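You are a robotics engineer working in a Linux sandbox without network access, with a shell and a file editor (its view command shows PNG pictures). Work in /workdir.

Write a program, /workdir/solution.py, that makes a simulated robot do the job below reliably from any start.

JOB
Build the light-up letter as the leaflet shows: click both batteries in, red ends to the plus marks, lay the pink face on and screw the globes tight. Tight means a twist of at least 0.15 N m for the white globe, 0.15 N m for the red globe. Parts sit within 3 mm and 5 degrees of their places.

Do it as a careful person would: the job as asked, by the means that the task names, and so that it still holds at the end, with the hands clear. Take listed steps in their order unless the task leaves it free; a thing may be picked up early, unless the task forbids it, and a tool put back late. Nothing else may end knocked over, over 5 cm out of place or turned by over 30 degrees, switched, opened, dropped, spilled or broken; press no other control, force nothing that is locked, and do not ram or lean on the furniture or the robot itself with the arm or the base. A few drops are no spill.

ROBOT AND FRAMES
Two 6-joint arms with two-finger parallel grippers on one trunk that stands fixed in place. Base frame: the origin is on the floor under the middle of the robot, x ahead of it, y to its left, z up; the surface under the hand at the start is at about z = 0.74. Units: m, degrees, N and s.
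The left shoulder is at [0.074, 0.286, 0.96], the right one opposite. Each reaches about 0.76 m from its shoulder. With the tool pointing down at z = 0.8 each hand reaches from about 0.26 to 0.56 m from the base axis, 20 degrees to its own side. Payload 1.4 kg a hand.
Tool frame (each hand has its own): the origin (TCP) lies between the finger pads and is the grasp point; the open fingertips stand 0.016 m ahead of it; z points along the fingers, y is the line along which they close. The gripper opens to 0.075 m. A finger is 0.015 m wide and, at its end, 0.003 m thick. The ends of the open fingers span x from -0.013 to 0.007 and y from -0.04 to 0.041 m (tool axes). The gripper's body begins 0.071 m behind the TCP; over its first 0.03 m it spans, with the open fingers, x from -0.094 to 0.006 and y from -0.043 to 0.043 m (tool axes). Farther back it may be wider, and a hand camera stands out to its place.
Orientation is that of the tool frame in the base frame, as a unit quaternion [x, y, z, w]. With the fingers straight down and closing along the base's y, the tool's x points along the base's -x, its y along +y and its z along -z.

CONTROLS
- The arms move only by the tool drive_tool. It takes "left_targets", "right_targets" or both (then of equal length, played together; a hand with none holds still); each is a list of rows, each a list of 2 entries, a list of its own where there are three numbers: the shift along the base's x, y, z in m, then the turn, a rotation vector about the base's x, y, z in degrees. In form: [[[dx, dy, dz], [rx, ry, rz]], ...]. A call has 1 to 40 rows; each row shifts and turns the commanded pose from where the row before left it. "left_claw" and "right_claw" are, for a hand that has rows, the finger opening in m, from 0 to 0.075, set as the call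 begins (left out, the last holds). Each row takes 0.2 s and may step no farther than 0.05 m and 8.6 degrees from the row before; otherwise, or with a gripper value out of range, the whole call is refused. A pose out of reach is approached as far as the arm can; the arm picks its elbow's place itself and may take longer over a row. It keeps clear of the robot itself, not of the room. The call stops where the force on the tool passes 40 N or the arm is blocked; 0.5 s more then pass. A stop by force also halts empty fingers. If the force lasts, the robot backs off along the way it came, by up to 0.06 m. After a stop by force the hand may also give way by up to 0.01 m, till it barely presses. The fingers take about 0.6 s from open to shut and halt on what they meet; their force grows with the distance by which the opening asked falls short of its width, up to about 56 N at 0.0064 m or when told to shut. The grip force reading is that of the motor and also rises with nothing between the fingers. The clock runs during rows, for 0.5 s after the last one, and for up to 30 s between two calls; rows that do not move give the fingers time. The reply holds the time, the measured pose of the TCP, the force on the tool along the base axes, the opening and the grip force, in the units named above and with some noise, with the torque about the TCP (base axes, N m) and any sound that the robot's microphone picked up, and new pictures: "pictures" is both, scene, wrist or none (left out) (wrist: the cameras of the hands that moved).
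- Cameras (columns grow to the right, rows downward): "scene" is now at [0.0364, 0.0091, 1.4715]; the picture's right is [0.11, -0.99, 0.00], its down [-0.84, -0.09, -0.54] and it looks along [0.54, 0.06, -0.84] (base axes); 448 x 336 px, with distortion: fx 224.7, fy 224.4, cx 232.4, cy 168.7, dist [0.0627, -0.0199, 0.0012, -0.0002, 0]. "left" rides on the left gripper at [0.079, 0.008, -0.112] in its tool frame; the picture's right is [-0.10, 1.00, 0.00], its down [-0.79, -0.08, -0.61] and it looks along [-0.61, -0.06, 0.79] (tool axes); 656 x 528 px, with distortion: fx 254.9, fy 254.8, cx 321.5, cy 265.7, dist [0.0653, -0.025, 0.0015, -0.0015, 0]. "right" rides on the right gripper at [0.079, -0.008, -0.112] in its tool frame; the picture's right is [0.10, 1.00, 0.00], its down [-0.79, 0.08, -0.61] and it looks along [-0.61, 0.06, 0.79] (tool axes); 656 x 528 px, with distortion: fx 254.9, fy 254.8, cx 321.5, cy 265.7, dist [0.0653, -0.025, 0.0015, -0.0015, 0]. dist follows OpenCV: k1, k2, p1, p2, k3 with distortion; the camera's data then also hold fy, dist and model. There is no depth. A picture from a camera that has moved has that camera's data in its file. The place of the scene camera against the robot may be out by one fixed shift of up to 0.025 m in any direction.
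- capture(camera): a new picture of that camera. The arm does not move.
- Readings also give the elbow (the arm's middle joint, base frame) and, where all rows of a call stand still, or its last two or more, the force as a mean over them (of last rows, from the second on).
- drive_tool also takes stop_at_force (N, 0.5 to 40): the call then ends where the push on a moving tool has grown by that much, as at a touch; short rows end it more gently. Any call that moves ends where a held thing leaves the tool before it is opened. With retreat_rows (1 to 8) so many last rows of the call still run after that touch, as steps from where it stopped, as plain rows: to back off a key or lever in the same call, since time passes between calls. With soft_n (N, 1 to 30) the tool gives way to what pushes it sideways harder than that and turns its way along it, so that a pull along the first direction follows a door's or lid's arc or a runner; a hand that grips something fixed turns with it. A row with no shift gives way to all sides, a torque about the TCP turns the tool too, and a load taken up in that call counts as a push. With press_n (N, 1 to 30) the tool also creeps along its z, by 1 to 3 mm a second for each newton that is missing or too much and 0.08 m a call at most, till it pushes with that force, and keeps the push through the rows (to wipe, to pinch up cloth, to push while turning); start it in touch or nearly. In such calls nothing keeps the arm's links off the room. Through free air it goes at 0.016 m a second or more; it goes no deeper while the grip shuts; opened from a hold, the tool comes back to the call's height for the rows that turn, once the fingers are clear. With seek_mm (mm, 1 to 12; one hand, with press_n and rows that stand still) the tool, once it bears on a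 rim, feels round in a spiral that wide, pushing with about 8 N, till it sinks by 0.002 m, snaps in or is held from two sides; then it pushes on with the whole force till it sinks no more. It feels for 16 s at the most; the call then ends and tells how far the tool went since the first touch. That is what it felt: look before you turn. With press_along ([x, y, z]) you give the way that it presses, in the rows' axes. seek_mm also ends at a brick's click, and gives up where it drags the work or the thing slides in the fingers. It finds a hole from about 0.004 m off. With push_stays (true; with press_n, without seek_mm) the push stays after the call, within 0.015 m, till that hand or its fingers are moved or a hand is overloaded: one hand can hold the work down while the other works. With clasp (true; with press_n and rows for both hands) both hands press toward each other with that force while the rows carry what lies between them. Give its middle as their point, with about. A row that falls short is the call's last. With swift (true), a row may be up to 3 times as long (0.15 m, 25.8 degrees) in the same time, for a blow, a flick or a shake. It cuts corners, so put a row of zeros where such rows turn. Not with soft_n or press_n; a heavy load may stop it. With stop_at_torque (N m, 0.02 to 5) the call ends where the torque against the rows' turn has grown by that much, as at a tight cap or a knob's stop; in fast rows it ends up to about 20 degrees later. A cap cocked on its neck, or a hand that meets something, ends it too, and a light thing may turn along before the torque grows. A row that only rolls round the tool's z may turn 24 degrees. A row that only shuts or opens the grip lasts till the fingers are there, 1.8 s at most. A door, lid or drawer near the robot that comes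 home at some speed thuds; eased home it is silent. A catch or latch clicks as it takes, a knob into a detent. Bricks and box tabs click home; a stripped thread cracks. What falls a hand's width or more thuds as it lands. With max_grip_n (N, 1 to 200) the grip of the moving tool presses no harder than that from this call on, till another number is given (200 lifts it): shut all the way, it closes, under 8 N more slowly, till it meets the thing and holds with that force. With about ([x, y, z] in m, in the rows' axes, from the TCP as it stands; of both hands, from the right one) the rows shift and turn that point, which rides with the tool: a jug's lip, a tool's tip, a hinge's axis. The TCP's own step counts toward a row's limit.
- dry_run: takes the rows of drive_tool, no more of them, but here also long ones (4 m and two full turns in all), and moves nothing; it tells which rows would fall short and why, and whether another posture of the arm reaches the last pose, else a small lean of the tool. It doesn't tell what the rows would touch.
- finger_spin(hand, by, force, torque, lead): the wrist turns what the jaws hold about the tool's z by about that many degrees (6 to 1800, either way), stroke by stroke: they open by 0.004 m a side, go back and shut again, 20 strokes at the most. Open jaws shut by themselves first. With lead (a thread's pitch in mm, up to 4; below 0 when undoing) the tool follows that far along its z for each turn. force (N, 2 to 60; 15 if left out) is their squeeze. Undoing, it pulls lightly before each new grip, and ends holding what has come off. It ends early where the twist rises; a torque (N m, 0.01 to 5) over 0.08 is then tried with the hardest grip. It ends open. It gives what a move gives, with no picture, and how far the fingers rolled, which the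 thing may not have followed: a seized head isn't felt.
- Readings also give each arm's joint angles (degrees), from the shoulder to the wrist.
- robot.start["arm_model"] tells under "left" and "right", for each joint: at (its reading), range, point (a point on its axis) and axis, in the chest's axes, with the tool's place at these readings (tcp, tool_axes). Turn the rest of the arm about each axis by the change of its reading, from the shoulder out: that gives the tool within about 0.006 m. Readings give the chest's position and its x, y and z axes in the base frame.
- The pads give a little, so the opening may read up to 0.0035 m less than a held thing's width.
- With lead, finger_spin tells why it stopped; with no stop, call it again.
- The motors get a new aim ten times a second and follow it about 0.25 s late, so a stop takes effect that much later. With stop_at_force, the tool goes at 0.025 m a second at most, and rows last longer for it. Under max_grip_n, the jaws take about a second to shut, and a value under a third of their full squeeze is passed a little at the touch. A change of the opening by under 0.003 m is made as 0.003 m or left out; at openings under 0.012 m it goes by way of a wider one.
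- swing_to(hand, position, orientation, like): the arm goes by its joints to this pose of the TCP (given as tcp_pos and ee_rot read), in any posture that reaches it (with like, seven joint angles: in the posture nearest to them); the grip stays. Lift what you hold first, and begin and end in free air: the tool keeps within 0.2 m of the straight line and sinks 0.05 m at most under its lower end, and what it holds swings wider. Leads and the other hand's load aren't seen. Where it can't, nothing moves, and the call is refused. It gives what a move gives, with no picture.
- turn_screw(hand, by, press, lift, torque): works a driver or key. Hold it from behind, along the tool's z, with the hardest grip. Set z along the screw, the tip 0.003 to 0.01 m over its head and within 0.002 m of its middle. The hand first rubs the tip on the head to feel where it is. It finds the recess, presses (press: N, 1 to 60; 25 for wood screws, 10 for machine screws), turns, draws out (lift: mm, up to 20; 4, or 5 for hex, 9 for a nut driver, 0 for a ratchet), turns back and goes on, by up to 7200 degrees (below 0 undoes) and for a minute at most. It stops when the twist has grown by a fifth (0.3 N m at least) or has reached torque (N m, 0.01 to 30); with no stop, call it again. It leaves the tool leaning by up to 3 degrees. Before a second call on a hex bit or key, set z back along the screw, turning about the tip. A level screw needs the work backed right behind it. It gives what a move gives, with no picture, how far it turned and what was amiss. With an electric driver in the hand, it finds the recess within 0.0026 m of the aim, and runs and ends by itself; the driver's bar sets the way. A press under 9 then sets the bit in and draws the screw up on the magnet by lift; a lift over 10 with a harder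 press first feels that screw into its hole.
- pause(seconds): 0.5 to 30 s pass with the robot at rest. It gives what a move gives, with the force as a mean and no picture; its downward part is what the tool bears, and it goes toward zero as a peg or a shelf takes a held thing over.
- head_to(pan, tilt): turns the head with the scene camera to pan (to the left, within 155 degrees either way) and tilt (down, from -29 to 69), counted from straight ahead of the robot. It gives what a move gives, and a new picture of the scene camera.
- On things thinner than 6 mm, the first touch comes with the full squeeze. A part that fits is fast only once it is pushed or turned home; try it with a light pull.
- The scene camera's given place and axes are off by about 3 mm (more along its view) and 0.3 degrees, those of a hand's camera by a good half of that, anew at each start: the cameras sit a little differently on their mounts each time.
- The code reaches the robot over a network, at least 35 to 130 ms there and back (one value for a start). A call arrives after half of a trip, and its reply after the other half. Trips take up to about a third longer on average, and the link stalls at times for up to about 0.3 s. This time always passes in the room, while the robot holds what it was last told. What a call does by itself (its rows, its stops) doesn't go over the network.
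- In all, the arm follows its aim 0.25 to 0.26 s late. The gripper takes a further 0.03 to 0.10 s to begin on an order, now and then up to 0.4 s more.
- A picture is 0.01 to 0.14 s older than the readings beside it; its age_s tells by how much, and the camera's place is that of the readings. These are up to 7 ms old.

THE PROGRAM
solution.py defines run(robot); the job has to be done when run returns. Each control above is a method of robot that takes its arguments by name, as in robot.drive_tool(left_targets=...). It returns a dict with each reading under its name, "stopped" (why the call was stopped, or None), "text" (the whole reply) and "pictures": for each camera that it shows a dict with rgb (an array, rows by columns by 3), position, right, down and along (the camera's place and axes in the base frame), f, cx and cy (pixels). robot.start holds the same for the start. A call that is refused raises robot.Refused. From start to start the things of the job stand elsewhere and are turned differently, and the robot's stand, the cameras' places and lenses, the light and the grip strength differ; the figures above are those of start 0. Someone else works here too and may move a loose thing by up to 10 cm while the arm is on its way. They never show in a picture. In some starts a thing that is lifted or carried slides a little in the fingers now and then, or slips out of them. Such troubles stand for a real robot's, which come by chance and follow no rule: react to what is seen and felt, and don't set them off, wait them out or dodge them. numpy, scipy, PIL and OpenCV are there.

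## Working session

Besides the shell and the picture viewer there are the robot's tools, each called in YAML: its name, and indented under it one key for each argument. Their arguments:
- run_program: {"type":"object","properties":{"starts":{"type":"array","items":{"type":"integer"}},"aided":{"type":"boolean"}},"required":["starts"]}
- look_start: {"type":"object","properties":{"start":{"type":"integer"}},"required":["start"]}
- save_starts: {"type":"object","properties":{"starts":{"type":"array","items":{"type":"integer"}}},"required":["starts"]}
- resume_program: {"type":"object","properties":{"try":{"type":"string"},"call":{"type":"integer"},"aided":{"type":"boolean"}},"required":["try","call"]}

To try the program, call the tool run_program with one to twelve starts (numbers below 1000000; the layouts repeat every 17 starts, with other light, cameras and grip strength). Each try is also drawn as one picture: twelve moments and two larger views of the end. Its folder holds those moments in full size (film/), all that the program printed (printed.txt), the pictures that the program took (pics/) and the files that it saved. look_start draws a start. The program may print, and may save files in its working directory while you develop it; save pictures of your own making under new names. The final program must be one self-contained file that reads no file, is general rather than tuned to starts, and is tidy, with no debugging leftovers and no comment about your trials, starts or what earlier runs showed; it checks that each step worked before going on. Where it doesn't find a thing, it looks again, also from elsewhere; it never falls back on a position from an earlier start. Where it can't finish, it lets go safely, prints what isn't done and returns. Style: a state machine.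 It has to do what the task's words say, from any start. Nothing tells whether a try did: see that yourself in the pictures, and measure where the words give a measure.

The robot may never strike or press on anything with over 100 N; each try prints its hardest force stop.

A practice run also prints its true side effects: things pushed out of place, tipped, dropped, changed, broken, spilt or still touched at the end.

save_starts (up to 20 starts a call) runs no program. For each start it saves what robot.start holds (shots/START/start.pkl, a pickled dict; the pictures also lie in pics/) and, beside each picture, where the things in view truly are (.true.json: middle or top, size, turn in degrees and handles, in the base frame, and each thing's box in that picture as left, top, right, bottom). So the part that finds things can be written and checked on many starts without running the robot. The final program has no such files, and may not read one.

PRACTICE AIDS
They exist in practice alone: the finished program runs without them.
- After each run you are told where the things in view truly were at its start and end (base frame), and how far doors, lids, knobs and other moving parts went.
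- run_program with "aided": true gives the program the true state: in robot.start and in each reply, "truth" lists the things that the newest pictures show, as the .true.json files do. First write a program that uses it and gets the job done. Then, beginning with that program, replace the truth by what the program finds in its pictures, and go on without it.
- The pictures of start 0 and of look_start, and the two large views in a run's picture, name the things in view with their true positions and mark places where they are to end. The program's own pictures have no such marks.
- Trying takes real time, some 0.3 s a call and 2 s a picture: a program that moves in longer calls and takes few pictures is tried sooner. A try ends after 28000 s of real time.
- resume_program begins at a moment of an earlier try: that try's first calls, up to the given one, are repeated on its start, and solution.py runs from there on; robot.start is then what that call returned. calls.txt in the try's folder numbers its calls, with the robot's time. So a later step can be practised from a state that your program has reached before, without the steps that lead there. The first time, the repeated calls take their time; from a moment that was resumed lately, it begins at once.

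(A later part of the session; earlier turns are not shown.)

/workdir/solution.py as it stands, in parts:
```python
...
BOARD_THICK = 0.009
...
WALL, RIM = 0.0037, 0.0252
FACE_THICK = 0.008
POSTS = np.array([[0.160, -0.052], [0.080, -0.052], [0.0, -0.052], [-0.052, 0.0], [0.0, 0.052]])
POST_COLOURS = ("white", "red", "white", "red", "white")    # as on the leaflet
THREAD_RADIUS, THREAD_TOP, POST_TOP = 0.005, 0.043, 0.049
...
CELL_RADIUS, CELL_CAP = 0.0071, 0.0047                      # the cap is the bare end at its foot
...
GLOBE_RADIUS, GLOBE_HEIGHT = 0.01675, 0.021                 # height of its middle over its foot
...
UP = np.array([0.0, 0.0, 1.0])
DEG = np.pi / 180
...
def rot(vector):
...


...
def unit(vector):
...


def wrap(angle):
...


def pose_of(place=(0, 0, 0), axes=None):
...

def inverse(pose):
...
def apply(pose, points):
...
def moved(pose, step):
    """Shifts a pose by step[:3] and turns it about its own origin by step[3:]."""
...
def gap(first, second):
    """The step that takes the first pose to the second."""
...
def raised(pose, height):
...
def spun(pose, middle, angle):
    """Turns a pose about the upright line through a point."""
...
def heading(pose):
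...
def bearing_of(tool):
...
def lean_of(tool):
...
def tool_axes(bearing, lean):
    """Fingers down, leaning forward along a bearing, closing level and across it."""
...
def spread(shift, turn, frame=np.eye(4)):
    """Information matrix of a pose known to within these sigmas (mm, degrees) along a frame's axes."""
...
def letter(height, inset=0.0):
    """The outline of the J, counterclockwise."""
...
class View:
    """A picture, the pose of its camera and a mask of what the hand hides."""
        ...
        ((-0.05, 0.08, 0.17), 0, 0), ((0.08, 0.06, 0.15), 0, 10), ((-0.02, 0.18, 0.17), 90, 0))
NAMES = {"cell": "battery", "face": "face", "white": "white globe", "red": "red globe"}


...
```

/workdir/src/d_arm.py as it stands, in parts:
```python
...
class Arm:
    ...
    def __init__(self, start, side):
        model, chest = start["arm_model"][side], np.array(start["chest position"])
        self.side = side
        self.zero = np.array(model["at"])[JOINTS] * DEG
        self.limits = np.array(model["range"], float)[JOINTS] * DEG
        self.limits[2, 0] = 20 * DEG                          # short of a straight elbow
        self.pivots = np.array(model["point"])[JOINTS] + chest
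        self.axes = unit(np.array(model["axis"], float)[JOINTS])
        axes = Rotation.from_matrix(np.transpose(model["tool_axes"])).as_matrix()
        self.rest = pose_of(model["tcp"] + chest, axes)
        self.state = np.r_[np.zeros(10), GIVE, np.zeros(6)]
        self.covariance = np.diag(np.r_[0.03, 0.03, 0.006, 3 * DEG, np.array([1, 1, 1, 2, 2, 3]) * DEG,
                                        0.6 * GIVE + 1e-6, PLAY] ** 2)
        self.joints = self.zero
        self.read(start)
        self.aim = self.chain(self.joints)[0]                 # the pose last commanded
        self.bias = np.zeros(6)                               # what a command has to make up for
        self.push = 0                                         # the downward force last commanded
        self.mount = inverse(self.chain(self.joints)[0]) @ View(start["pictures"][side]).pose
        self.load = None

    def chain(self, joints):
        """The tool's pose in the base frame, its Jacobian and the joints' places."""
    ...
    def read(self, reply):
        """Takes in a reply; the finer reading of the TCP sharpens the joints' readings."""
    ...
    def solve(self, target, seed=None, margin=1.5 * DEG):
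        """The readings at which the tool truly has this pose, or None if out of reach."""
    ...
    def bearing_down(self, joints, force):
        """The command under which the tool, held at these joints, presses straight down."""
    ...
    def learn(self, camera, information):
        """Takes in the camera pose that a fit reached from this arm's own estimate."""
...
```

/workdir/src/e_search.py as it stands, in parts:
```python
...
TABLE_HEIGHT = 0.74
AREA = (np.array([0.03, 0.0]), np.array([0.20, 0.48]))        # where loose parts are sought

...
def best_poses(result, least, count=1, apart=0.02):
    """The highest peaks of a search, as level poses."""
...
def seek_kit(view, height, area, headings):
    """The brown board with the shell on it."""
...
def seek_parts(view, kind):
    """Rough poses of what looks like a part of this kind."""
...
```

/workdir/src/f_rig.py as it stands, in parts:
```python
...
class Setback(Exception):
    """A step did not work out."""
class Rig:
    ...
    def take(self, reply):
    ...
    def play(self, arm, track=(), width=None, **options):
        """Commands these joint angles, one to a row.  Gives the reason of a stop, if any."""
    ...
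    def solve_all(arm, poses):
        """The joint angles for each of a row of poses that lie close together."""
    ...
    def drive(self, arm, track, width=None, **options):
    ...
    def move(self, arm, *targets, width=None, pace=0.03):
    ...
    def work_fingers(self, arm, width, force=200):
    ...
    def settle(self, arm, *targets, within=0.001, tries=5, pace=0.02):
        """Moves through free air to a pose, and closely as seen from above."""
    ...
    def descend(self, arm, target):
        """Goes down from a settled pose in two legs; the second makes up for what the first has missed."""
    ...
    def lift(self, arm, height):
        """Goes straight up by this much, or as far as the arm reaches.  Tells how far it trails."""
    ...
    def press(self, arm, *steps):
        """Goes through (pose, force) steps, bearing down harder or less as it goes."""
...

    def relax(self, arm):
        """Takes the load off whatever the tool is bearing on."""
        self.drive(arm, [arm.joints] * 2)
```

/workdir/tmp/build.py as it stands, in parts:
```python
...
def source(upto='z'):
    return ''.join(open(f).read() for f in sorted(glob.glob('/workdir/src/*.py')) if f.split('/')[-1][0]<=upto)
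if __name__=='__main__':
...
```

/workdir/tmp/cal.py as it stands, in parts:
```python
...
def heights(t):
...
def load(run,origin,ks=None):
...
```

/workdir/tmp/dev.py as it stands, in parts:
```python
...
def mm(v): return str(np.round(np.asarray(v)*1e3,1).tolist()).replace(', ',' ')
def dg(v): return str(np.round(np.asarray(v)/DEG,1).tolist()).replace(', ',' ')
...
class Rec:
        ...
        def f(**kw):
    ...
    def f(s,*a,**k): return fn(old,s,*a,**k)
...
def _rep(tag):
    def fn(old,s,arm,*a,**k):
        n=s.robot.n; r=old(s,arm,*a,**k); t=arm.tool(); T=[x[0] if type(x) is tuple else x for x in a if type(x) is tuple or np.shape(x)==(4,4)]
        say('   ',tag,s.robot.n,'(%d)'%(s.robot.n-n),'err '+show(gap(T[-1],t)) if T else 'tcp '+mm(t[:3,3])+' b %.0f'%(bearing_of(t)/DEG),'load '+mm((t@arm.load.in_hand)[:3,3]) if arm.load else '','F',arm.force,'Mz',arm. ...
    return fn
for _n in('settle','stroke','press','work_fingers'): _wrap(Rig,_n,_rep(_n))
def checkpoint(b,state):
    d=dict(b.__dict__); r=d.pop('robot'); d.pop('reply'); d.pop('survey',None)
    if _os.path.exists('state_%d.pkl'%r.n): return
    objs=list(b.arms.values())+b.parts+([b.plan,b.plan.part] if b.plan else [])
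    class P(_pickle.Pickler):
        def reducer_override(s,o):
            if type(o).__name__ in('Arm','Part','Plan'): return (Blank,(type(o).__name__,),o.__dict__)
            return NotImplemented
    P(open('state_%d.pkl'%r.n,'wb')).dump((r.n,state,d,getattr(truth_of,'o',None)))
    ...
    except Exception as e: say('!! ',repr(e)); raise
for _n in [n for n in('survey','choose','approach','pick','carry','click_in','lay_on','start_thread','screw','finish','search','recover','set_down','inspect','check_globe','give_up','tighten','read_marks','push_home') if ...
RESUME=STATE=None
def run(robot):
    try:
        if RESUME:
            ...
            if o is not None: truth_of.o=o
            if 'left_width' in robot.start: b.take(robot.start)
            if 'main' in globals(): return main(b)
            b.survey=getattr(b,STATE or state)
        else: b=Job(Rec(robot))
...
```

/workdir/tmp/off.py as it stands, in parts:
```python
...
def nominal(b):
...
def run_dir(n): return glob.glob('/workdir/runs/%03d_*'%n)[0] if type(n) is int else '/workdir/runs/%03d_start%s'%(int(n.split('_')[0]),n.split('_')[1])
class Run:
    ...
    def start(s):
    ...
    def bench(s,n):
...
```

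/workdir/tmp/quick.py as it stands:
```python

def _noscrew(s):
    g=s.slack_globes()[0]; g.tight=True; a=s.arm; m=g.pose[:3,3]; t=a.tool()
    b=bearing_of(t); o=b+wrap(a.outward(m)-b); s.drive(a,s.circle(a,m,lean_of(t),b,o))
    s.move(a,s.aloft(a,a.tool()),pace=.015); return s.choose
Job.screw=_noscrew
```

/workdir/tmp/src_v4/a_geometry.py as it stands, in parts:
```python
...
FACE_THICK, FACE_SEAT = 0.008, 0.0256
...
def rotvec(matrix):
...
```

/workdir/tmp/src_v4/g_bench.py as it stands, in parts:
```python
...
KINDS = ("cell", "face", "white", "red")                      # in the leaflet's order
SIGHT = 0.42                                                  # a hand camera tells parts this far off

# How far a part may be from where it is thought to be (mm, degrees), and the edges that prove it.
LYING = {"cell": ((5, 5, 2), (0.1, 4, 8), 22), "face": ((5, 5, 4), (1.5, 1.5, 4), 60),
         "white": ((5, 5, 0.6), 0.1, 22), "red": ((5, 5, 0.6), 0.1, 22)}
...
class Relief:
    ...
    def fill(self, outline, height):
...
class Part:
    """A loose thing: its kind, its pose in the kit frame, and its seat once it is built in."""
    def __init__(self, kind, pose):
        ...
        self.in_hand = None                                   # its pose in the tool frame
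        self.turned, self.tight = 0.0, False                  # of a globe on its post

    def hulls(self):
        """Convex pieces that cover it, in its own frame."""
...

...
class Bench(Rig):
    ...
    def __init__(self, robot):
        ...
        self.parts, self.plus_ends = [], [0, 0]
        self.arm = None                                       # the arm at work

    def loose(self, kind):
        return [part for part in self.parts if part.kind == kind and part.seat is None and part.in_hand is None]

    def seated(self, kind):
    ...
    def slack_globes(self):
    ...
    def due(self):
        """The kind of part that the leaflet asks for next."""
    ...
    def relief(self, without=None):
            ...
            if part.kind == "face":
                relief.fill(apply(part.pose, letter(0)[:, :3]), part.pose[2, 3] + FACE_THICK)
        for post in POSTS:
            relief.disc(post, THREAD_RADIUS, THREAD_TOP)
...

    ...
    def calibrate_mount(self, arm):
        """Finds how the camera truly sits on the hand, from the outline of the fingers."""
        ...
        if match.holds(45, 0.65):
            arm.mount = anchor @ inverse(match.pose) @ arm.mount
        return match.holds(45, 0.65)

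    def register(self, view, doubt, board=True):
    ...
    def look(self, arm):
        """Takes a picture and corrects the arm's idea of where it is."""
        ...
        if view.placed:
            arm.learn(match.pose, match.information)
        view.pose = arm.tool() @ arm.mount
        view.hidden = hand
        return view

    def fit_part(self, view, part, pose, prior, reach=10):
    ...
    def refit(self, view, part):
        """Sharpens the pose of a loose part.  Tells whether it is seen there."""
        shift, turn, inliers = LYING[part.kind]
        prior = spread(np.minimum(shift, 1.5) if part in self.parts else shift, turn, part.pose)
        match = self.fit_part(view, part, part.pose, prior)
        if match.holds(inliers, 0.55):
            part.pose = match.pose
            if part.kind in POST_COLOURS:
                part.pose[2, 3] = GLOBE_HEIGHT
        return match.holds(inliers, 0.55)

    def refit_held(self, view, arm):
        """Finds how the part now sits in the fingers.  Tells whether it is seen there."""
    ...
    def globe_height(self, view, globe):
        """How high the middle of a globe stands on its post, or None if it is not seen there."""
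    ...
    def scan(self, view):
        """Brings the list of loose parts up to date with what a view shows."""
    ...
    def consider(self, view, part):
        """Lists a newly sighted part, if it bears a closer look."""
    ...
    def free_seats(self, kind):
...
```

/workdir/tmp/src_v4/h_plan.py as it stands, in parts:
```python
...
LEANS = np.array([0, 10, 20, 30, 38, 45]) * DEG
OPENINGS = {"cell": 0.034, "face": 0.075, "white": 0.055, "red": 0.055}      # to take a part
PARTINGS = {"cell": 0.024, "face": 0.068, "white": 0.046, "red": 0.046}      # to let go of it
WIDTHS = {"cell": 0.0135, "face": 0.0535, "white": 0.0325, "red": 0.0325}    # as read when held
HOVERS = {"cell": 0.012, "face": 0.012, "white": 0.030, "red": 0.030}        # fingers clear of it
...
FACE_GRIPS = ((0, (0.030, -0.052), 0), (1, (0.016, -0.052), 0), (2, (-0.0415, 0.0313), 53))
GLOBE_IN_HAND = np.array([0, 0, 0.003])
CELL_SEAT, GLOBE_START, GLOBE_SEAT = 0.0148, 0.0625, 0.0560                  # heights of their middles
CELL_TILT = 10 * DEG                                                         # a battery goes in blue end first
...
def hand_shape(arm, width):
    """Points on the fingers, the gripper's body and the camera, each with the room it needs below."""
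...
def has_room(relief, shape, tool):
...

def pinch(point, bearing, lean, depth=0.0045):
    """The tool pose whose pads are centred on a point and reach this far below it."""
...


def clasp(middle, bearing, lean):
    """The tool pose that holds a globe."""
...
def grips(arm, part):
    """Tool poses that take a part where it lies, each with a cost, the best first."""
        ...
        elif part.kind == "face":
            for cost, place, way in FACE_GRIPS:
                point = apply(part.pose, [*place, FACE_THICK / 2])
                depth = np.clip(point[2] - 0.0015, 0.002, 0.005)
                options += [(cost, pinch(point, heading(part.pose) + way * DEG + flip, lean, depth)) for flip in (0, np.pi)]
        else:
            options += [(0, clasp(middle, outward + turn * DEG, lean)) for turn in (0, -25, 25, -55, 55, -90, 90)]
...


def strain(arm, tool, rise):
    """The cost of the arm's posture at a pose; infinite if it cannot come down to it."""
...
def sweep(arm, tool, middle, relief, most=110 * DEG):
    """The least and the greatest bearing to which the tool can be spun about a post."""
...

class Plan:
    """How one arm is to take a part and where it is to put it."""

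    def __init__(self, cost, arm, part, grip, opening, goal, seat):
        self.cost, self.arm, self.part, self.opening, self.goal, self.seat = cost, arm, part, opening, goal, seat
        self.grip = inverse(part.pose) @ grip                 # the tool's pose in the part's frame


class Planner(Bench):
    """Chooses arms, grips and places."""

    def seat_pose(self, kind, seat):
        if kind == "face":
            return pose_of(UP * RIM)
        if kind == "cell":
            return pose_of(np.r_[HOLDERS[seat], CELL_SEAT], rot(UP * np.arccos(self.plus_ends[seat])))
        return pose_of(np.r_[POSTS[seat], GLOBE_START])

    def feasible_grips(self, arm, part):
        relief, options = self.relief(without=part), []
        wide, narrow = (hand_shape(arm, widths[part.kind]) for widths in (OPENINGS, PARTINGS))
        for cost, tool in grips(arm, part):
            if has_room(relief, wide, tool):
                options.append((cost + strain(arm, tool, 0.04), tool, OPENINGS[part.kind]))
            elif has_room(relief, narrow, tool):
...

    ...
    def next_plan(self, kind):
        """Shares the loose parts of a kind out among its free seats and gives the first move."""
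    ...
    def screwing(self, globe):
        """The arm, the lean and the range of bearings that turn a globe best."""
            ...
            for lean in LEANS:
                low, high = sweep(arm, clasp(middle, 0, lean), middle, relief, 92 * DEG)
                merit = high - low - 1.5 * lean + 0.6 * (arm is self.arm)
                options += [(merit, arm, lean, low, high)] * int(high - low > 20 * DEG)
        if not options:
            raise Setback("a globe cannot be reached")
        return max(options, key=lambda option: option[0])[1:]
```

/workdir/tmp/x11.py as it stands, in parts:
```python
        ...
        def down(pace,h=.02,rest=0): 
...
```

```bash
cd /workdir; python3 - <<'E'
def sub(f,a,b):
    s=open('src/'+f).read(); assert s.count(a)==1,(f,a,s.count(a)); open('src/'+f,'w').write(s.replace(a,b))
g='g_bench.py'
sub(g,'"face": ((5, 5, 4), (1.5, 1.5, 4), 60),','"face": ((5, 5, 8), (5, 5, 4), 60),')
sub(g,'''                relief.fill(apply(part.pose, letter(0)[:, :3]), part.pose[2, 3] + FACE_THICK)
''','''                outline = apply(part.pose, letter(FACE_THICK)[:, :3])
                relief.fill(outline, outline[:, 2].max())
''')
sub(g,'''        prior = spread(np.minimum(shift, 1.5) if part in self.parts else shift, turn, part.pose)
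        match = self.fit_part(view, part, part.pose, prior)
        if match.holds(inliers, 0.55):
            part.pose = match.pose
            if part.kind in POST_COLOURS:
                part.pose[2, 3] = GLOBE_HEIGHT
        return match.holds(inliers, 0.55)
''','''        known = part in self.parts
        prior = spread(np.minimum(shift, 1.5) if known else shift, turn, part.pose)
        match = self.fit_part(view, part, part.pose, prior, 24 if part.kind == "face" and not known else 10)
        seen = match.holds(inliers, 0.55 if known else 0.63)
        if seen:
            part.pose = match.pose
            if part.kind in POST_COLOURS:
                part.pose[2, 3] = GLOBE_HEIGHT
        return seen
''')
sub(g,'''            arm.learn(match.pose, match.information)
''','''            arm.learn(match.pose, match.information)
            arm.placed = True
''')
sub('d_arm.py','''        self.load = None

    def chain''','''        self.load, self.placed = None, False                  # what it holds; whether it has seen the kit

    def chain''')
h='h_plan.py'
sub(h,'''GLOBE_IN_HAND =''','''FACE_DEPTHS = ((0, 0.008), (1, 0.005), (2, 0.0025))                          # cost, reach below its middle
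GLOBE_IN_HAND =''')
sub(h,'def pinch(point, bearing, lean, depth=0.0045):','def pinch(point, bearing, lean, depth=0.004):')
sub(h,'''            for cost, place, way in FACE_GRIPS:
                point = apply(part.pose, [*place, FACE_THICK / 2])
                depth = np.clip(point[2] - 0.0015, 0.002, 0.005)
                options += [(cost, pinch(point, heading(part.pose) + way * DEG + flip, lean, depth)) for flip in (0, np.pi)]
''','''            options += [(cost + more, part.pose @ pinch(np.r_[place, FACE_THICK / 2], way * DEG + flip, lean, depth))
                        for cost, place, way in FACE_GRIPS for more, depth in FACE_DEPTHS for flip in (0, np.pi)]
''')
sub(h,'''    """Chooses arms, grips and places."""

''','''    """Chooses arms, grips and places."""

    def __init__(self, robot):
        super().__init__(robot)
        self.mishaps = []                                     # the arm and its tool's pose at each recent setback

    def stigma(self, arm, tool):
        """The cost of holding the tool much as it was held when something went wrong."""
        return 2 * sum(other is arm and abs(lean_of(pose) - lean_of(tool)) < 5 * DEG for other, pose in self.mishaps)

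''')
sub(h,'return pose_of(UP * RIM)','return pose_of(UP * FACE_SEAT)')
sub(h,'''        for cost, tool in grips(arm, part):
''','''        for cost, tool in grips(arm, part):
            cost += self.stigma(arm, tool)
''')
sub(h,'''                low, high = sweep(arm, clasp(middle, 0, lean), middle, relief, 92 * DEG)
                merit = high - low - 1.5 * lean + 0.6 * (arm is self.arm)
                options += [(merit, arm, lean, low, high)] * int(high - low > 20 * DEG)
        if not options:
            raise Setback("a globe cannot be reached")
        return max(options, key=lambda option: option[0])[1:]''','''                tool = clasp(middle, arm.outward(middle), lean)
                low, high = sweep(arm, tool, middle, relief, 92 * DEG)
                if high - low > 20 * DEG and strain(arm, tool, 0.03) < np.inf:
                    cost = low - high + 1.5 * lean + 0.6 * (arm is not self.arm) + self.stigma(arm, tool) / 2
                    options.append((cost, arm, lean, low, high))
        return cheapest(options, "a globe cannot be reached")

    def poking(self, spot):
        """The arm and the tool pose with which the shut fingertips best touch a spot."""
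        relief, options = self.relief(), []
        for arm in self.arms.values():
            for lean in LEANS:
                tool = pinch(spot, arm.outward(spot), lean, 0)
                if has_room(relief, hand_shape(arm, 0), raised(tool, 0.002)):
                    options.append((strain(arm, tool, 0.04) + 3 * lean + (arm is not self.arm), arm, tool))
        return cheapest(options, "a part cannot be pressed down")
''')
sub(h,'''class Plan:''','''def cheapest(options, complaint):
    """The rest of that option whose first entry is the least."""
    best = min(options, key=lambda option: option[0], default=[np.inf])
    if best[0] == np.inf:
        raise Setback(complaint)
    return best[1:]


class Plan:''')
E
cat > src/i_job.py <<'E'


# ---------------------------------------------------------------- skills

# Views over the left half of the board, mirrored for the right: place, turn and lean of the hand.
SURVEY = (((-0.02, 0.16, 0.19), 0, 0), ((0.03, 0.03, 0.13), -40, 25), ((0.04, 0.05, 0.11), 25, 25))
TOUR = (((-0.04, 0.28, 0.17), 0, 0), ((0.06, 0.26, 0.15), -35, 10), ((0.06, 0.22, 0.15), 40, 10),
        ((-0.05, 0.08, 0.17), 0, 0), ((0.08, 0.06, 0.15), 0, 10), ((-0.02, 0.18, 0.17), 90, 0))


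class Worker(Planner):
    """The moves that the states share."""

    def safe_height(self):
        return self.relief().heights.max() + 0.045

    def aloft(self, arm, pose, height=None):
        """The pose at the height for travel, drawn toward the shoulder as far as reach demands."""
        pose = raised(pose, max(0, (height or self.safe_height()) - pose[2, 3]))
        outward = arm.outward(pose[:3, 3])
        for axes in (pose[:3, :3], tool_axes(outward, max(lean_of(pose), 0))):
            for back in np.arange(0, 0.15, 0.01):
                drawn = pose_of(pose[:3, 3] - rot(UP * outward) @ [back, 0, 0], axes)
                if arm.solve(drawn, margin=3 * DEG) is not None:
                    return drawn
        return pose

    def travel(self, arm, pose, width=None):
        """Goes up, over and to a stop above a pose."""
        if self.arm not in (None, arm):
            self.park(self.arm)
        self.arm = arm
        if arm.tool()[2, 3] < self.safe_height() - 0.01:
            self.move(arm, self.aloft(arm, arm.tool()), pace=0.015)
        self.move(arm, self.aloft(arm, pose), width=width)

    def park(self, arm):
        outside = 0.40 if arm.side == "left" else -0.40
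        rest = inverse(arm.kit) @ pose_of([0.33, outside, 0.97], tool_axes(0, 10 * DEG))
        self.move(arm, self.aloft(arm, arm.tool(), 0.16), rest)

    def view_from(self, arm, place, turn, lean):
        """Looks at that hand's half of the board and notes what is there."""
        mirror = 1 if arm.side == "left" else -1
        place = np.array(place) * [1, mirror, 1]
        self.travel(arm, pose_of(place, tool_axes(arm.outward(place) + mirror * turn * DEG, lean * DEG)), 0.075)
        self.look_round(arm)

    def look_round(self, arm):
        view = self.look(arm)
        if view.placed:
            self.scan(view)

    def holds(self, arm, kind):
        return abs(arm.width - WIDTHS[kind]) < 0.0035

    def watch_load(self, arm):
        """Makes sure that the part is still in the fingers, and finds how it sits there."""
        view = self.look(arm)
        if not self.holds(arm, arm.load.kind):
            raise Setback("the " + NAMES[arm.load.kind] + " has left the fingers")
        return self.refit_held(view, arm) and view.placed

    def load_height(self, arm):
        return (arm.tool() @ arm.load.in_hand)[2, 3]

    def let_go(self, arm):
        part = arm.load
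        self.relax(arm)
        part.pose = arm.tool() @ part.in_hand
        self.work_fingers(arm, PARTINGS[part.kind])
        part.in_hand = arm.load = None

    def poke(self, spot, force):
        """Presses a spot down with the shut fingertips, rubbing a little."""
        arm, tool = self.poking(spot)
        self.travel(arm, tool, 0)
        self.look(arm)
        self.settle(arm, raised(tool, 0.008))
        self.press(arm, (tool, 0), *[(moved(tool, np.r_[along, 0, -0.002, 0, 0, 0]), force)
                                     for along in (0, 0.003, -0.003)])
        self.relax(arm)
        self.lift(arm, 0.03)
        self.work_fingers(arm, OPENINGS["cell"])

    def circle(self, arm, middle, lean, last):
        """The track that takes the fingers round a globe to a bearing."""
        first = self.bearing_at(arm, middle)
        bearings = np.linspace(first, last, int(abs(last - first) / (8.2 * DEG)) + 2)
        return self.solve_all(arm, [clasp(middle, bearing, lean) for bearing in bearings[1:]])

    @staticmethod
    def bearing_at(arm, middle):
        """The tool's bearing, counted without a jump on either side of the way outward."""
        outward = arm.outward(middle)
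        return outward + wrap(bearing_of(arm.tool()) - outward)


# ---------------------------------------------------------------- the job

TIGHT = 0.22                # N m by which the twist has to grow; the task asks for 0.15
SCREW_GRIP = 26             # N; the pads slip long before a thread could strip
THREAD_TURN = 1100 * DEG    # from a globe's first bite to its seat
PATIENCE = 8                # setbacks borne in one step


class Job(Worker):
    """The state machine.  Each state is a method that returns the next state."""

    def __init__(self, robot):
        super().__init__(robot)
        self.plan = self.turning = None

    def run(self):
        state = self.find_kit
        while state:
            try:
                state = state()
            except (Setback, self.robot.Refused) as setback:
                print("Setback:", setback)
                self.mishaps.append((self.arm, self.arm and self.arm.tool()))
                excess = len(self.mishaps) - PATIENCE
                state = self.recover if excess < 0 else self.give_up if excess < 3 else None
        self.report()

    def report(self):
        missing = ["%d x %s not built in" % (len(self.free_seats(kind)), NAMES[kind])
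                   for kind in KINDS if self.free_seats(kind)]
        missing += ["a %s not tight" % NAMES[globe.kind] for globe in self.slack_globes()]
        print("Not done: " + ", ".join(missing) if missing else "Done.")

    def tool_for(self, along=0.0, up=0.0, tilt=0.0):
        """Where the tool has to be to bring its load to the plan's goal, or thus far off it."""
        return self.plan.goal @ pose_of([along, 0, up], rot([0, -tilt, 0])) @ inverse(self.plan.part.in_hand)

    def built_in(self, part, seat):
        part.seat, part.pose = seat, self.seat_pose(part.kind, seat)
        if part.kind not in POST_COLOURS:
            self.mishaps.clear()

    def all_found(self, kind):
        return len(self.loose(kind)) >= len(self.free_seats(kind)) and (kind != "cell" or all(self.plus_ends))

    # -- states: finding things

    def find_kit(self):
        """Finds the board with the head camera; after a setback, with the arms aside and the head turned."""
        pictures = [self.robot.start["pictures"]["scene"]]
        if self.mishaps:
            for arm in self.arms.values():
                self.park(arm)
            pictures = [self.take(self.robot.head_to(pan=pan, tilt=55))["pictures"]["scene"] for pan in (-25, 25, 0)]
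        results = [seek_kit(View(picture), TABLE_HEIGHT + BOARD_THICK, WORKPLACE, np.arange(-40, 41, 4) * DEG)
                   for picture in pictures]
        found = best_poses(max(results, key=lambda result: result[0].max()), 0.3)
        if not found:
            raise Setback("the kit was not found")
        for arm in self.arms.values():
            if not arm.placed:
                arm.state[:4] = np.r_[found[0][:3, 3], heading(found[0])]
        return self.survey

    def survey(self):
        """Looks the kit over with each hand, which also teaches the arm where it truly is."""
        self.park(self.arms["right"])
        for arm in self.arms.values():
            for viewpoint in SURVEY:
                self.view_from(arm, *viewpoint)
            if not arm.placed:
                raise Setback("the kit is not where it seemed to be")
        return self.choose

    def choose(self):
        """Takes up the next step of the leaflet."""
        if self.slack_globes():
            return self.reach_globe
        if self.due() is None:
            return self.finish
        if not self.all_found(self.due()):
            return self.search
        if self.due() == "face" and self.on_posts(self.loose("face")[0]):
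            return self.check_face
        return self.make_plan

    def search(self):
        """Looks the bench over until all that the next step needs has been seen."""
        kind = self.due()
        for arm in sorted(self.arms.values(), key=lambda arm: arm is not self.arm):
            for viewpoint in TOUR:
                self.view_from(arm, *viewpoint)
                if self.all_found(kind):
                    return self.choose
        if self.loose(kind) and all(self.plus_ends):
            return self.make_plan
        self.mishaps += [(None, None)] * (PATIENCE // 2)      # a search in vain weighs more
        raise Setback("a " + NAMES[kind] + " or its place was not found")

    # -- states: fetching

    def make_plan(self):
        self.plan = self.next_plan(self.due())
        return self.approach

    def approach(self):
        """Goes above the part and makes sure that it still lies as planned for."""
        arm, part = self.plan.arm, self.plan.part
        planned = part.pose
        self.travel(arm, part.pose @ self.plan.grip, self.plan.opening)
        self.look_round(arm)
        if part not in self.parts or np.linalg.norm(gap(planned, part.pose)[:3]) > 0.008:
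            raise Setback("the " + NAMES[part.kind] + " is no longer where it was")
        return self.pick

    def pick(self):
        """Lines the fingers up by sight, goes down, shuts them and lifts."""
        arm, part = self.plan.arm, self.plan.part
        for _ in range(3):
            self.settle(arm, raised(part.pose @ self.plan.grip, HOVERS[part.kind]), within=0.0015, tries=3)
            if not self.refit(self.look(arm), part):
                self.parts.remove(part)
                raise Setback("the " + NAMES[part.kind] + " is no longer where it was")
            if np.linalg.norm(gap(arm.tool(), part.pose @ self.plan.grip)[:2]) < 0.0025:
                break
        self.descend(arm, part.pose @ self.plan.grip)
        self.work_fingers(arm, 0)
        if not self.holds(arm, part.kind):
            raise Setback("the fingers did not close on the " + NAMES[part.kind])
        part.take_up(arm)
        if self.lift(arm, 0.018) > 0.011:
            self.let_go(arm)
            raise Setback("the " + NAMES[part.kind] + " does not come up")
        return self.carry

    def carry(self):
        """Brings the part over its goal and lines it up."""
        arm, part = self.plan.arm, self.plan.part
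        ready = {"cell": (0.003, 0.024, CELL_TILT), "face": (0, 0.032)}.get(part.kind, (0, 0.015))
        self.travel(arm, self.tool_for(*ready))
        self.watch_load(arm)
        for _ in range(3):
            self.settle(arm, self.tool_for(*ready), tries=3)
            seen = self.watch_load(arm)
            if seen and np.linalg.norm(gap(arm.tool(), self.tool_for(*ready))[:2]) < 0.0017:
                break
        if self.plan.seat is None:
            return self.set_down
        return {"cell": self.click_in, "face": self.lay_on}.get(part.kind, self.start_thread)

    def set_down(self):
        """Leaves the part at its goal, to be taken afresh."""
        arm = self.plan.arm
        self.press(arm, (self.tool_for(), 0), (self.tool_for(), 2))
        self.let_go(arm)
        self.lift(arm, 0.035)
        return self.choose

    # -- states: batteries

    def click_in(self):
        """Blue end first: down onto the clips, back against the end wall, level, and press."""
        arm = self.plan.arm
        self.sounds = ""
        landing = self.tool_for(0.003, 0.009, CELL_TILT)
        self.press(arm, (landing, 0), (landing, 2.5), (self.tool_for(-0.0025, 0.009, CELL_TILT), 2.5),
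                   (self.tool_for(-0.0015, 0.004), 3), (self.tool_for(-0.0005, 0.002), 11))
        if "snap" not in self.sounds:
            self.press(arm, *[(self.tool_for(along, 0.002), 15) for along in (0, 0.003, -0.003, 0)])
        self.let_go(arm)
        self.lift(arm, 0.028)
        return self.check_battery

    def check_battery(self):
        """The battery has to have snapped and to lie low; if not, the fingertips press it home."""
        cell, goal = self.plan.part, self.plan.goal
        for presses in range(3, -1, -1):
            seen = self.refit(self.look(self.arm), cell)
            near = np.abs(gap(goal, cell.pose)[:2]).max() < 0.006
            low = near and cell.pose[2, 3] < CELL_SEAT + 0.002
            if (low or not seen) if "snap" in self.sounds else (seen and low and not presses):
                self.built_in(cell, self.plan.seat)
                return self.choose
            if not (seen and near and presses):
                break
            self.poke(apply(cell.pose, [np.clip(0.15 * cell.pose[2, 0], -0.012, 0.012), 0, CELL_RADIUS]), 14)
        raise Setback("the battery did not click in")

    # -- states: the face

    def lay_on(self):
        """Lowers the face over the posts until it, or the fingertips under it, meet the rim."""
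        arm = self.plan.arm
        self.press(arm, (self.tool_for(up=0.002), 0), (self.tool_for(up=0.002), 4))
        if self.load_height(arm) > THREAD_TOP - 0.006:
            raise Setback("the face did not go over the posts")
        self.let_go(arm)
        self.lift(arm, 0.035)
        return self.check_face

    @staticmethod
    def on_posts(face):
        holes = apply(face.pose, np.c_[POSTS, np.zeros(len(POSTS))])
        return np.abs(holes[:, :2] - POSTS).max() < 0.003 and holes[:, 2].max() < THREAD_TOP

    def check_face(self):
        """The face has to lie on the rim all round; where it hangs on the posts, the fingertips press it down."""
        face = self.loose("face")[0]
        for presses in range(3, -1, -1):
            if not self.refit(self.look(self.arm), face):
                self.parts.remove(face)
                break
            if not self.on_posts(face):
                break
            spots = apply(face.pose, FACE_SPOTS)
            if spots[:, 2].max() < FACE_SEAT + FACE_THICK + 0.0025:
                self.built_in(face, 0)
                return self.choose
            if presses:
                self.poke(spots[spots[:, 2].argmax()], 8)
        raise Setback("the face does not lie on the rim")

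    # -- states: globes

    def start_thread(self):
        """Sets the globe on its post and gives it a first turn under a light push."""
        arm, globe, middle = self.plan.arm, self.plan.part, self.plan.goal[:3, 3]
        tool = self.tool_for()
        self.press(arm, (tool, 0), (tool, 4))
        if self.load_height(arm) > GLOBE_START + 0.004:       # on the lamp's tip: feel round for the way down
            self.press(arm, *[(moved(tool, np.r_[rot(UP * angle) @ [0.004, 0, 0], 0, 0, 0]), 3)
                              for angle in np.arange(0, 361, 45) * DEG], (tool, 4))
        if abs(self.load_height(arm) - GLOBE_START) > 0.004:
            raise Setback("the globe did not meet the thread")
        low, _ = sweep(arm, tool, middle, self.relief(), 70 * DEG)
        turns = np.arange(0, max(wrap(bearing_of(tool) - low), DEG), 4.5 * DEG)
        globe.seat = self.plan.seat
        self.press(arm, *[(spun(tool, middle, -turn), 5) for turn in turns])
        self.let_go(arm)
        self.built_in(globe, globe.seat)
        globe.turned = turns[-1]
        return self.reach_globe

    def reach_globe(self):
        """Chooses how to turn a globe that sits on its post, and puts the open fingers round it."""
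        globe = self.slack_globes()[0]
        middle = globe.pose[:3, 3]
        arm, lean, _, _ = self.turning = self.screwing(globe)
        if np.linalg.norm(arm.tool()[:3, 3] - middle) > 0.012:
            tool = clasp(middle, arm.outward(middle), lean)
            self.travel(arm, tool, PARTINGS[globe.kind])
            self.look(arm)
            self.settle(arm, raised(tool, HOVERS[globe.kind]), within=0.0015, tries=3)
            self.look(arm)
            self.descend(arm, tool)
        return self.screw

    def screw(self):
        """Turns the globe clockwise, stroke by stroke, until it resists twice running."""
        globe, (arm, lean, low, high) = self.slack_globes()[0], self.turning
        resisted, first = 0, globe.turned
        while resisted < 2:
            if globe.turned - first > 1.5 * THREAD_TURN:
                raise Setback("the globe does not get tight")
            sunk = min(globe.turned / THREAD_TURN, 1) * (GLOBE_START - GLOBE_SEAT)
            middle = np.r_[POSTS[globe.seat], GLOBE_START - sunk]
            globe.pose = pose_of(middle)
            begin = np.clip(self.bearing_at(arm, middle) + 50 * DEG, min(low + 50 * DEG, high), high) if resisted else high
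            self.drive(arm, self.circle(arm, middle, lean, begin))
            self.work_fingers(arm, 0, SCREW_GRIP + 3 * len(self.mishaps))
            if arm.width < GLOBE_RADIUS:
                self.parts.remove(globe)
                raise Setback("the globe is not on its post")
            if not self.holds(arm, globe.kind) or np.linalg.norm(gap(arm.tool(), globe.pose)[:2]) > 0.008:
                raise Setback("the fingers have lost the globe")
            push = 3 if globe.turned - first < 90 * DEG else 0
            track = [arm.bearing_down(joints, push) + arm.bias for joints in self.circle(arm, middle, lean, low)]
            stop = self.play(arm, track, stop_at_torque=TIGHT)
            resisted = resisted + 1 if stop and "torque" in stop else 0
            globe.turned += begin - self.bearing_at(arm, middle)
            self.work_fingers(arm, PARTINGS[globe.kind])
        self.drive(arm, self.circle(arm, middle, lean, arm.outward(middle)))
        self.lift(arm, 0.03)
        return self.check_globe

    def check_globe(self):
        """A globe that resists has to be down on its seat."""
        globe = self.slack_globes()[0]
        height = self.globe_height(self.look(self.arm), globe)
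        if globe.turned < 0.75 * THREAD_TURN if height is None else height > GLOBE_SEAT + 0.003:
            raise Setback("the globe resists before it is down")
        globe.tight = True
        self.mishaps.clear()
        return self.choose

    # -- states: ending and trouble

    def back_off(self, arm):
        """Goes up to the height for travel, keeping hold only of a part that is still free."""
        if arm.load and arm.load.seat is not None:
            self.let_go(arm)
        elif arm.load and not self.holds(arm, arm.load.kind):
            self.parts.remove(arm.load)
            arm.load = None
        if not arm.load:
            self.work_fingers(arm, min(arm.width + 0.012, 0.075))
        self.lift(arm, np.clip(self.safe_height() - arm.tool()[2, 3], 0, 0.04))
        self.move(arm, self.aloft(arm, arm.tool()), pace=0.015)

    def recover(self):
        """Backs off after a setback.  A part still held is tried once more, and the next time put back."""
        if not all(arm.placed for arm in self.arms.values()):
            return self.find_kit
        self.back_off(self.arm)
        if not self.arm.load:
            self.look_round(self.arm)
            return self.choose
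        if self.plan.failed:
            self.plan.goal, self.plan.seat = self.plan.part.pose, None
        self.plan.failed = True
        return self.carry

    def give_up(self):
        """Lowers what is held until it rests on something, lets go and clears the hands."""
        arm = self.arm
        if arm and arm.load and self.holds(arm, arm.load.kind):
            self.feel_down(arm)
            self.let_go(arm)
        if arm:
            self.back_off(arm)
        return self.finish

    def finish(self):
        if self.arm:
            self.park(self.arm)
        return None


def run(robot):
    Job(robot).run()
E
python3 - <<'E'
def sub(f,a,b):
    s=open('/workdir/src/'+f).read(); assert s.count(a)==1,(f,a,s.count(a)); open('/workdir/src/'+f,'w').write(s.replace(a,b))
g='g_bench.py'
sub(g,'''SIGHT = 0.42''','''NAMES = {"cell": "battery", "face": "face", "white": "white globe", "red": "red globe"}
SIGHT = 0.42''')
sub(g,'''    def hulls(self):''','''    def take_up(self, arm):
        """Notes it as held; the fingers centre what is round, and square a battery up."""
        self.in_hand, arm.load = inverse(arm.tool()) @ self.pose, self
        if self.kind != "face":
            self.in_hand[1, 3] = 0
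        if self.kind == "cell":
            along = self.in_hand[:3, 0]
            self.in_hand[:3, :3] = rot(np.cross(along, unit(along * [1, 0, 1]))) @ self.in_hand[:3, :3]

    def hulls(self):''')
sub(g,'''        self.arm = None                                       # the arm at work
''','''        self.arm = None                                       # the arm at work
        for arm in self.arms.values():
            self.calibrate_mount(arm)
''')
sub(g,'''            arm.mount = anchor @ inverse(match.pose) @ arm.mount
        return match.holds(45, 0.65)
''','''            arm.mount = anchor @ inverse(match.pose) @ arm.mount
''')
sub('e_search.py','''AREA = (''','''WORKPLACE = (np.array([0.42, 0.0]), np.array([0.25, 0.35]))   # where the kit is sought: middle, half sizes
AREA = (''')
sub('h_plan.py','''        self.grip = inverse(part.pose) @ grip                 # the tool's pose in the part's frame
''','''        self.grip = inverse(part.pose) @ grip                 # the tool's pose in the part's frame
        self.failed = False
''')
sub('h_plan.py','''GLOBE_IN_HAND =''','''FACE_SPOTS = np.c_[(POSTS[1:] + POSTS[:-1]) / 2, np.full(4, FACE_THICK)]     # to press on, between the holes
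GLOBE_IN_HAND =''')
sub('f_rig.py','''    def relax(self, arm):''','''    def feel_down(self, arm):
        """Sinks until the tool or its load rests on something."""
        track = [arm.joints]
        for drop in np.arange(0.004, arm.tool()[2, 3], 0.004):
            joints = arm.solve(raised(arm.tool(), -drop), track[-1])
            track += [] if joints is None else [joints]
        for joints in track[1:]:
            self.drive(arm, [joints])
            if gap(arm.tool(joints), arm.tool())[2] > 0.010:
                break

    def relax(self, arm):''')
E
python3 - <<'E'
s=open('/workdir/tmp/dev.py').read()
s=s.replace("('settle','stroke','press','work_fingers')","('settle','descend','lift','press','work_fingers')")
s=s.replace("""[n for n in('survey','choose','approach','pick','carry','click_in','lay_on','start_thread','screw','finish','search','recover','set_down','inspect','check_globe','give_up','tighten','read_marks','push_home') if hasattr(Job,n)]""","""[n for n in('find_kit','survey','choose','make_plan','approach','pick','carry','click_in','lay_on','start_thread','screw','finish','search','recover','set_down','check_globe','give_up','check_battery','check_face','reach_globe') if hasattr(Job,n)]""")
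s=s.replace("d.pop('survey',None)","d.pop('find_kit',None)").replace("b.survey=getattr(b,STATE or state)","b.find_kit=getattr(b,STATE or state)")
s=s.replace("""'w %.1f g %.0f'%(arm.width*1e3,arm.grip)); return r""","""'w %.1f g %.0f'%(arm.width*1e3,arm.grip),'trail %.1f'%(r*1e3) if tag=='lift' else ''); return r""")
open('/workdir/tmp/dev.py','w').write(s)
open('/workdir/tmp/quick.py','w').write('''
def _noscrew(s):
    g=s.slack_globes()[0]; g.tight=True; s.mishaps.clear(); a=s.arm; m=g.pose[:3,3]
    s.drive(a,s.circle(a,m,lean_of(a.tool()),a.outward(m))); s.lift(a,.03); return s.choose
Job.reach_globe=_noscrew
''')
E
cd /workdir; python3 tmp/build.py tmp/dev.py tmp/quick.py && python3 -m pyflakes solution.py 2>&1 | head
```

```text
python3.13: No module named pyflakes
```

```bash
cd /workdir; python3 - <<'E'
def sub(f,a,b):
    s=open('/workdir/src/'+f).read(); assert s.count(a)==1,(f,a,s.count(a)); open('/workdir/src/'+f,'w').write(s.replace(a,b))
sub('g_bench.py','self.turned, self.tight = 0.0, False                  # of a globe on its post','self.turned, self.attempts, self.tight = 0.0, 0, False    # of a globe on its post')
sub('i_job.py','''        resisted, first = 0, globe.turned
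''','''        resisted, first, squeeze = 0, globe.turned, SCREW_GRIP + 6 * min(globe.attempts, 2)
        globe.attempts += 1
''')
sub('i_job.py','SCREW_GRIP + 3 * len(self.mishaps))','squeeze)')
E
python3 tmp/build.py tmp/dev.py tmp/quick.py; cd tmp; cat > t41.py <<'E'
exec(open('off.py').read())
b=state('32_103',[int(f.split('_')[-1][:-4]) for f in sorted(glob.glob(run_dir('32_103')+'/state_*'))][3]); b.mishaps=[]
nominal(b)
for k in KINDS:
    t=time.time(); p=b.next_plan(k); print(k,p.arm.side,p.cost,dg(lean_of(p.part.pose@p.grip)),mm((p.part.pose@p.grip)[:3,3]),time.time()-t)
t=time.time(); print(b.poking(np.array([.12,-.052,.026])),time.time()-t)
R=Run('32_103')
for n in R.views:
    v=R.view(n); B=R.bench(n)
    if B.seated('face') or any(p.in_hand is not None for p in B.parts): continue
    B.parts=[p for p in B.parts if p.kind!='face']
    t=time.time()
    for pose in seek_parts(v,'face'):
        B.consider(v,Part('face',pose)); print(n,mm(pose[:3,3]),[(mm(p.pose[:3,3]),dg(rotvec(p.pose))) for p in B.loose('face')],'%.1f'%(time.time()-t))
E
python3 t41.py
```

```text
cell right 2.136416809177632 30.0 [ -38.  -220.    23.6] 0.1037299633026123
face left 3.2567828448078866 38.0 [ 23.9 203.   22. ] 0.2525908946990967
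white right 3.24249651481752 38.0 [ 135.2 -270.    23.4] 0.5866219997406006
red right 2.0008920760971174 30.0 [ 135.5 -200.2   23.6] 0.26621150970458984
(<__main__.Arm object at 0x7f0741727d90>, array([[-0.8053, -0.368 ,  0.4649,  0.1171],
       [-0.3187,  0.9298,  0.184 , -0.0532],
       [-0.5   ,  0.    , -0.866 ,  0.0426],
       [ 0.    ,  0.    ,  0.    ,  1.    ]])) 0.02453780174255371
3 [ -2. 256.  12.] [(array([  0.2, 255.2,  10.1]), array([-0.1, -0.4, -0.1]))] 0.4
7 [190. 152.  12.] [] 0.4
12 [  2. 252.  12.] [] 0.4
54 [  6. 256.  12.] [(array([ -0.1, 257.7,  12.3]), array([ 0.3, -0.2, -0.4]))] 0.4
56 [ 10. 256.  12.] [(array([  1. , 256. ,  10.4]), array([ 0.2, -0.2, -0.5]))] 0.4
64 [  6. 144.  12.] [(array([ -2.9, 140.2,  19.4]), array([-9.3,  7.1,  0.4]))] 0.4
67 [  6. 144.  12.] [(array([ -2.5, 140. ,  19. ]), array([-9.2,  7.2,  0.4]))] 0.4
70 [ 10. 148.  12.] [(array([ -2.6, 140. ,  19.2]), array([-9.2,  7.3,  0.5]))] 0.4
88 [10.   0.  29.2] [(array([ 1.3, -0.4, 26.2]), array([ 0.2, -0.4,  0. ]))] 0.4
```

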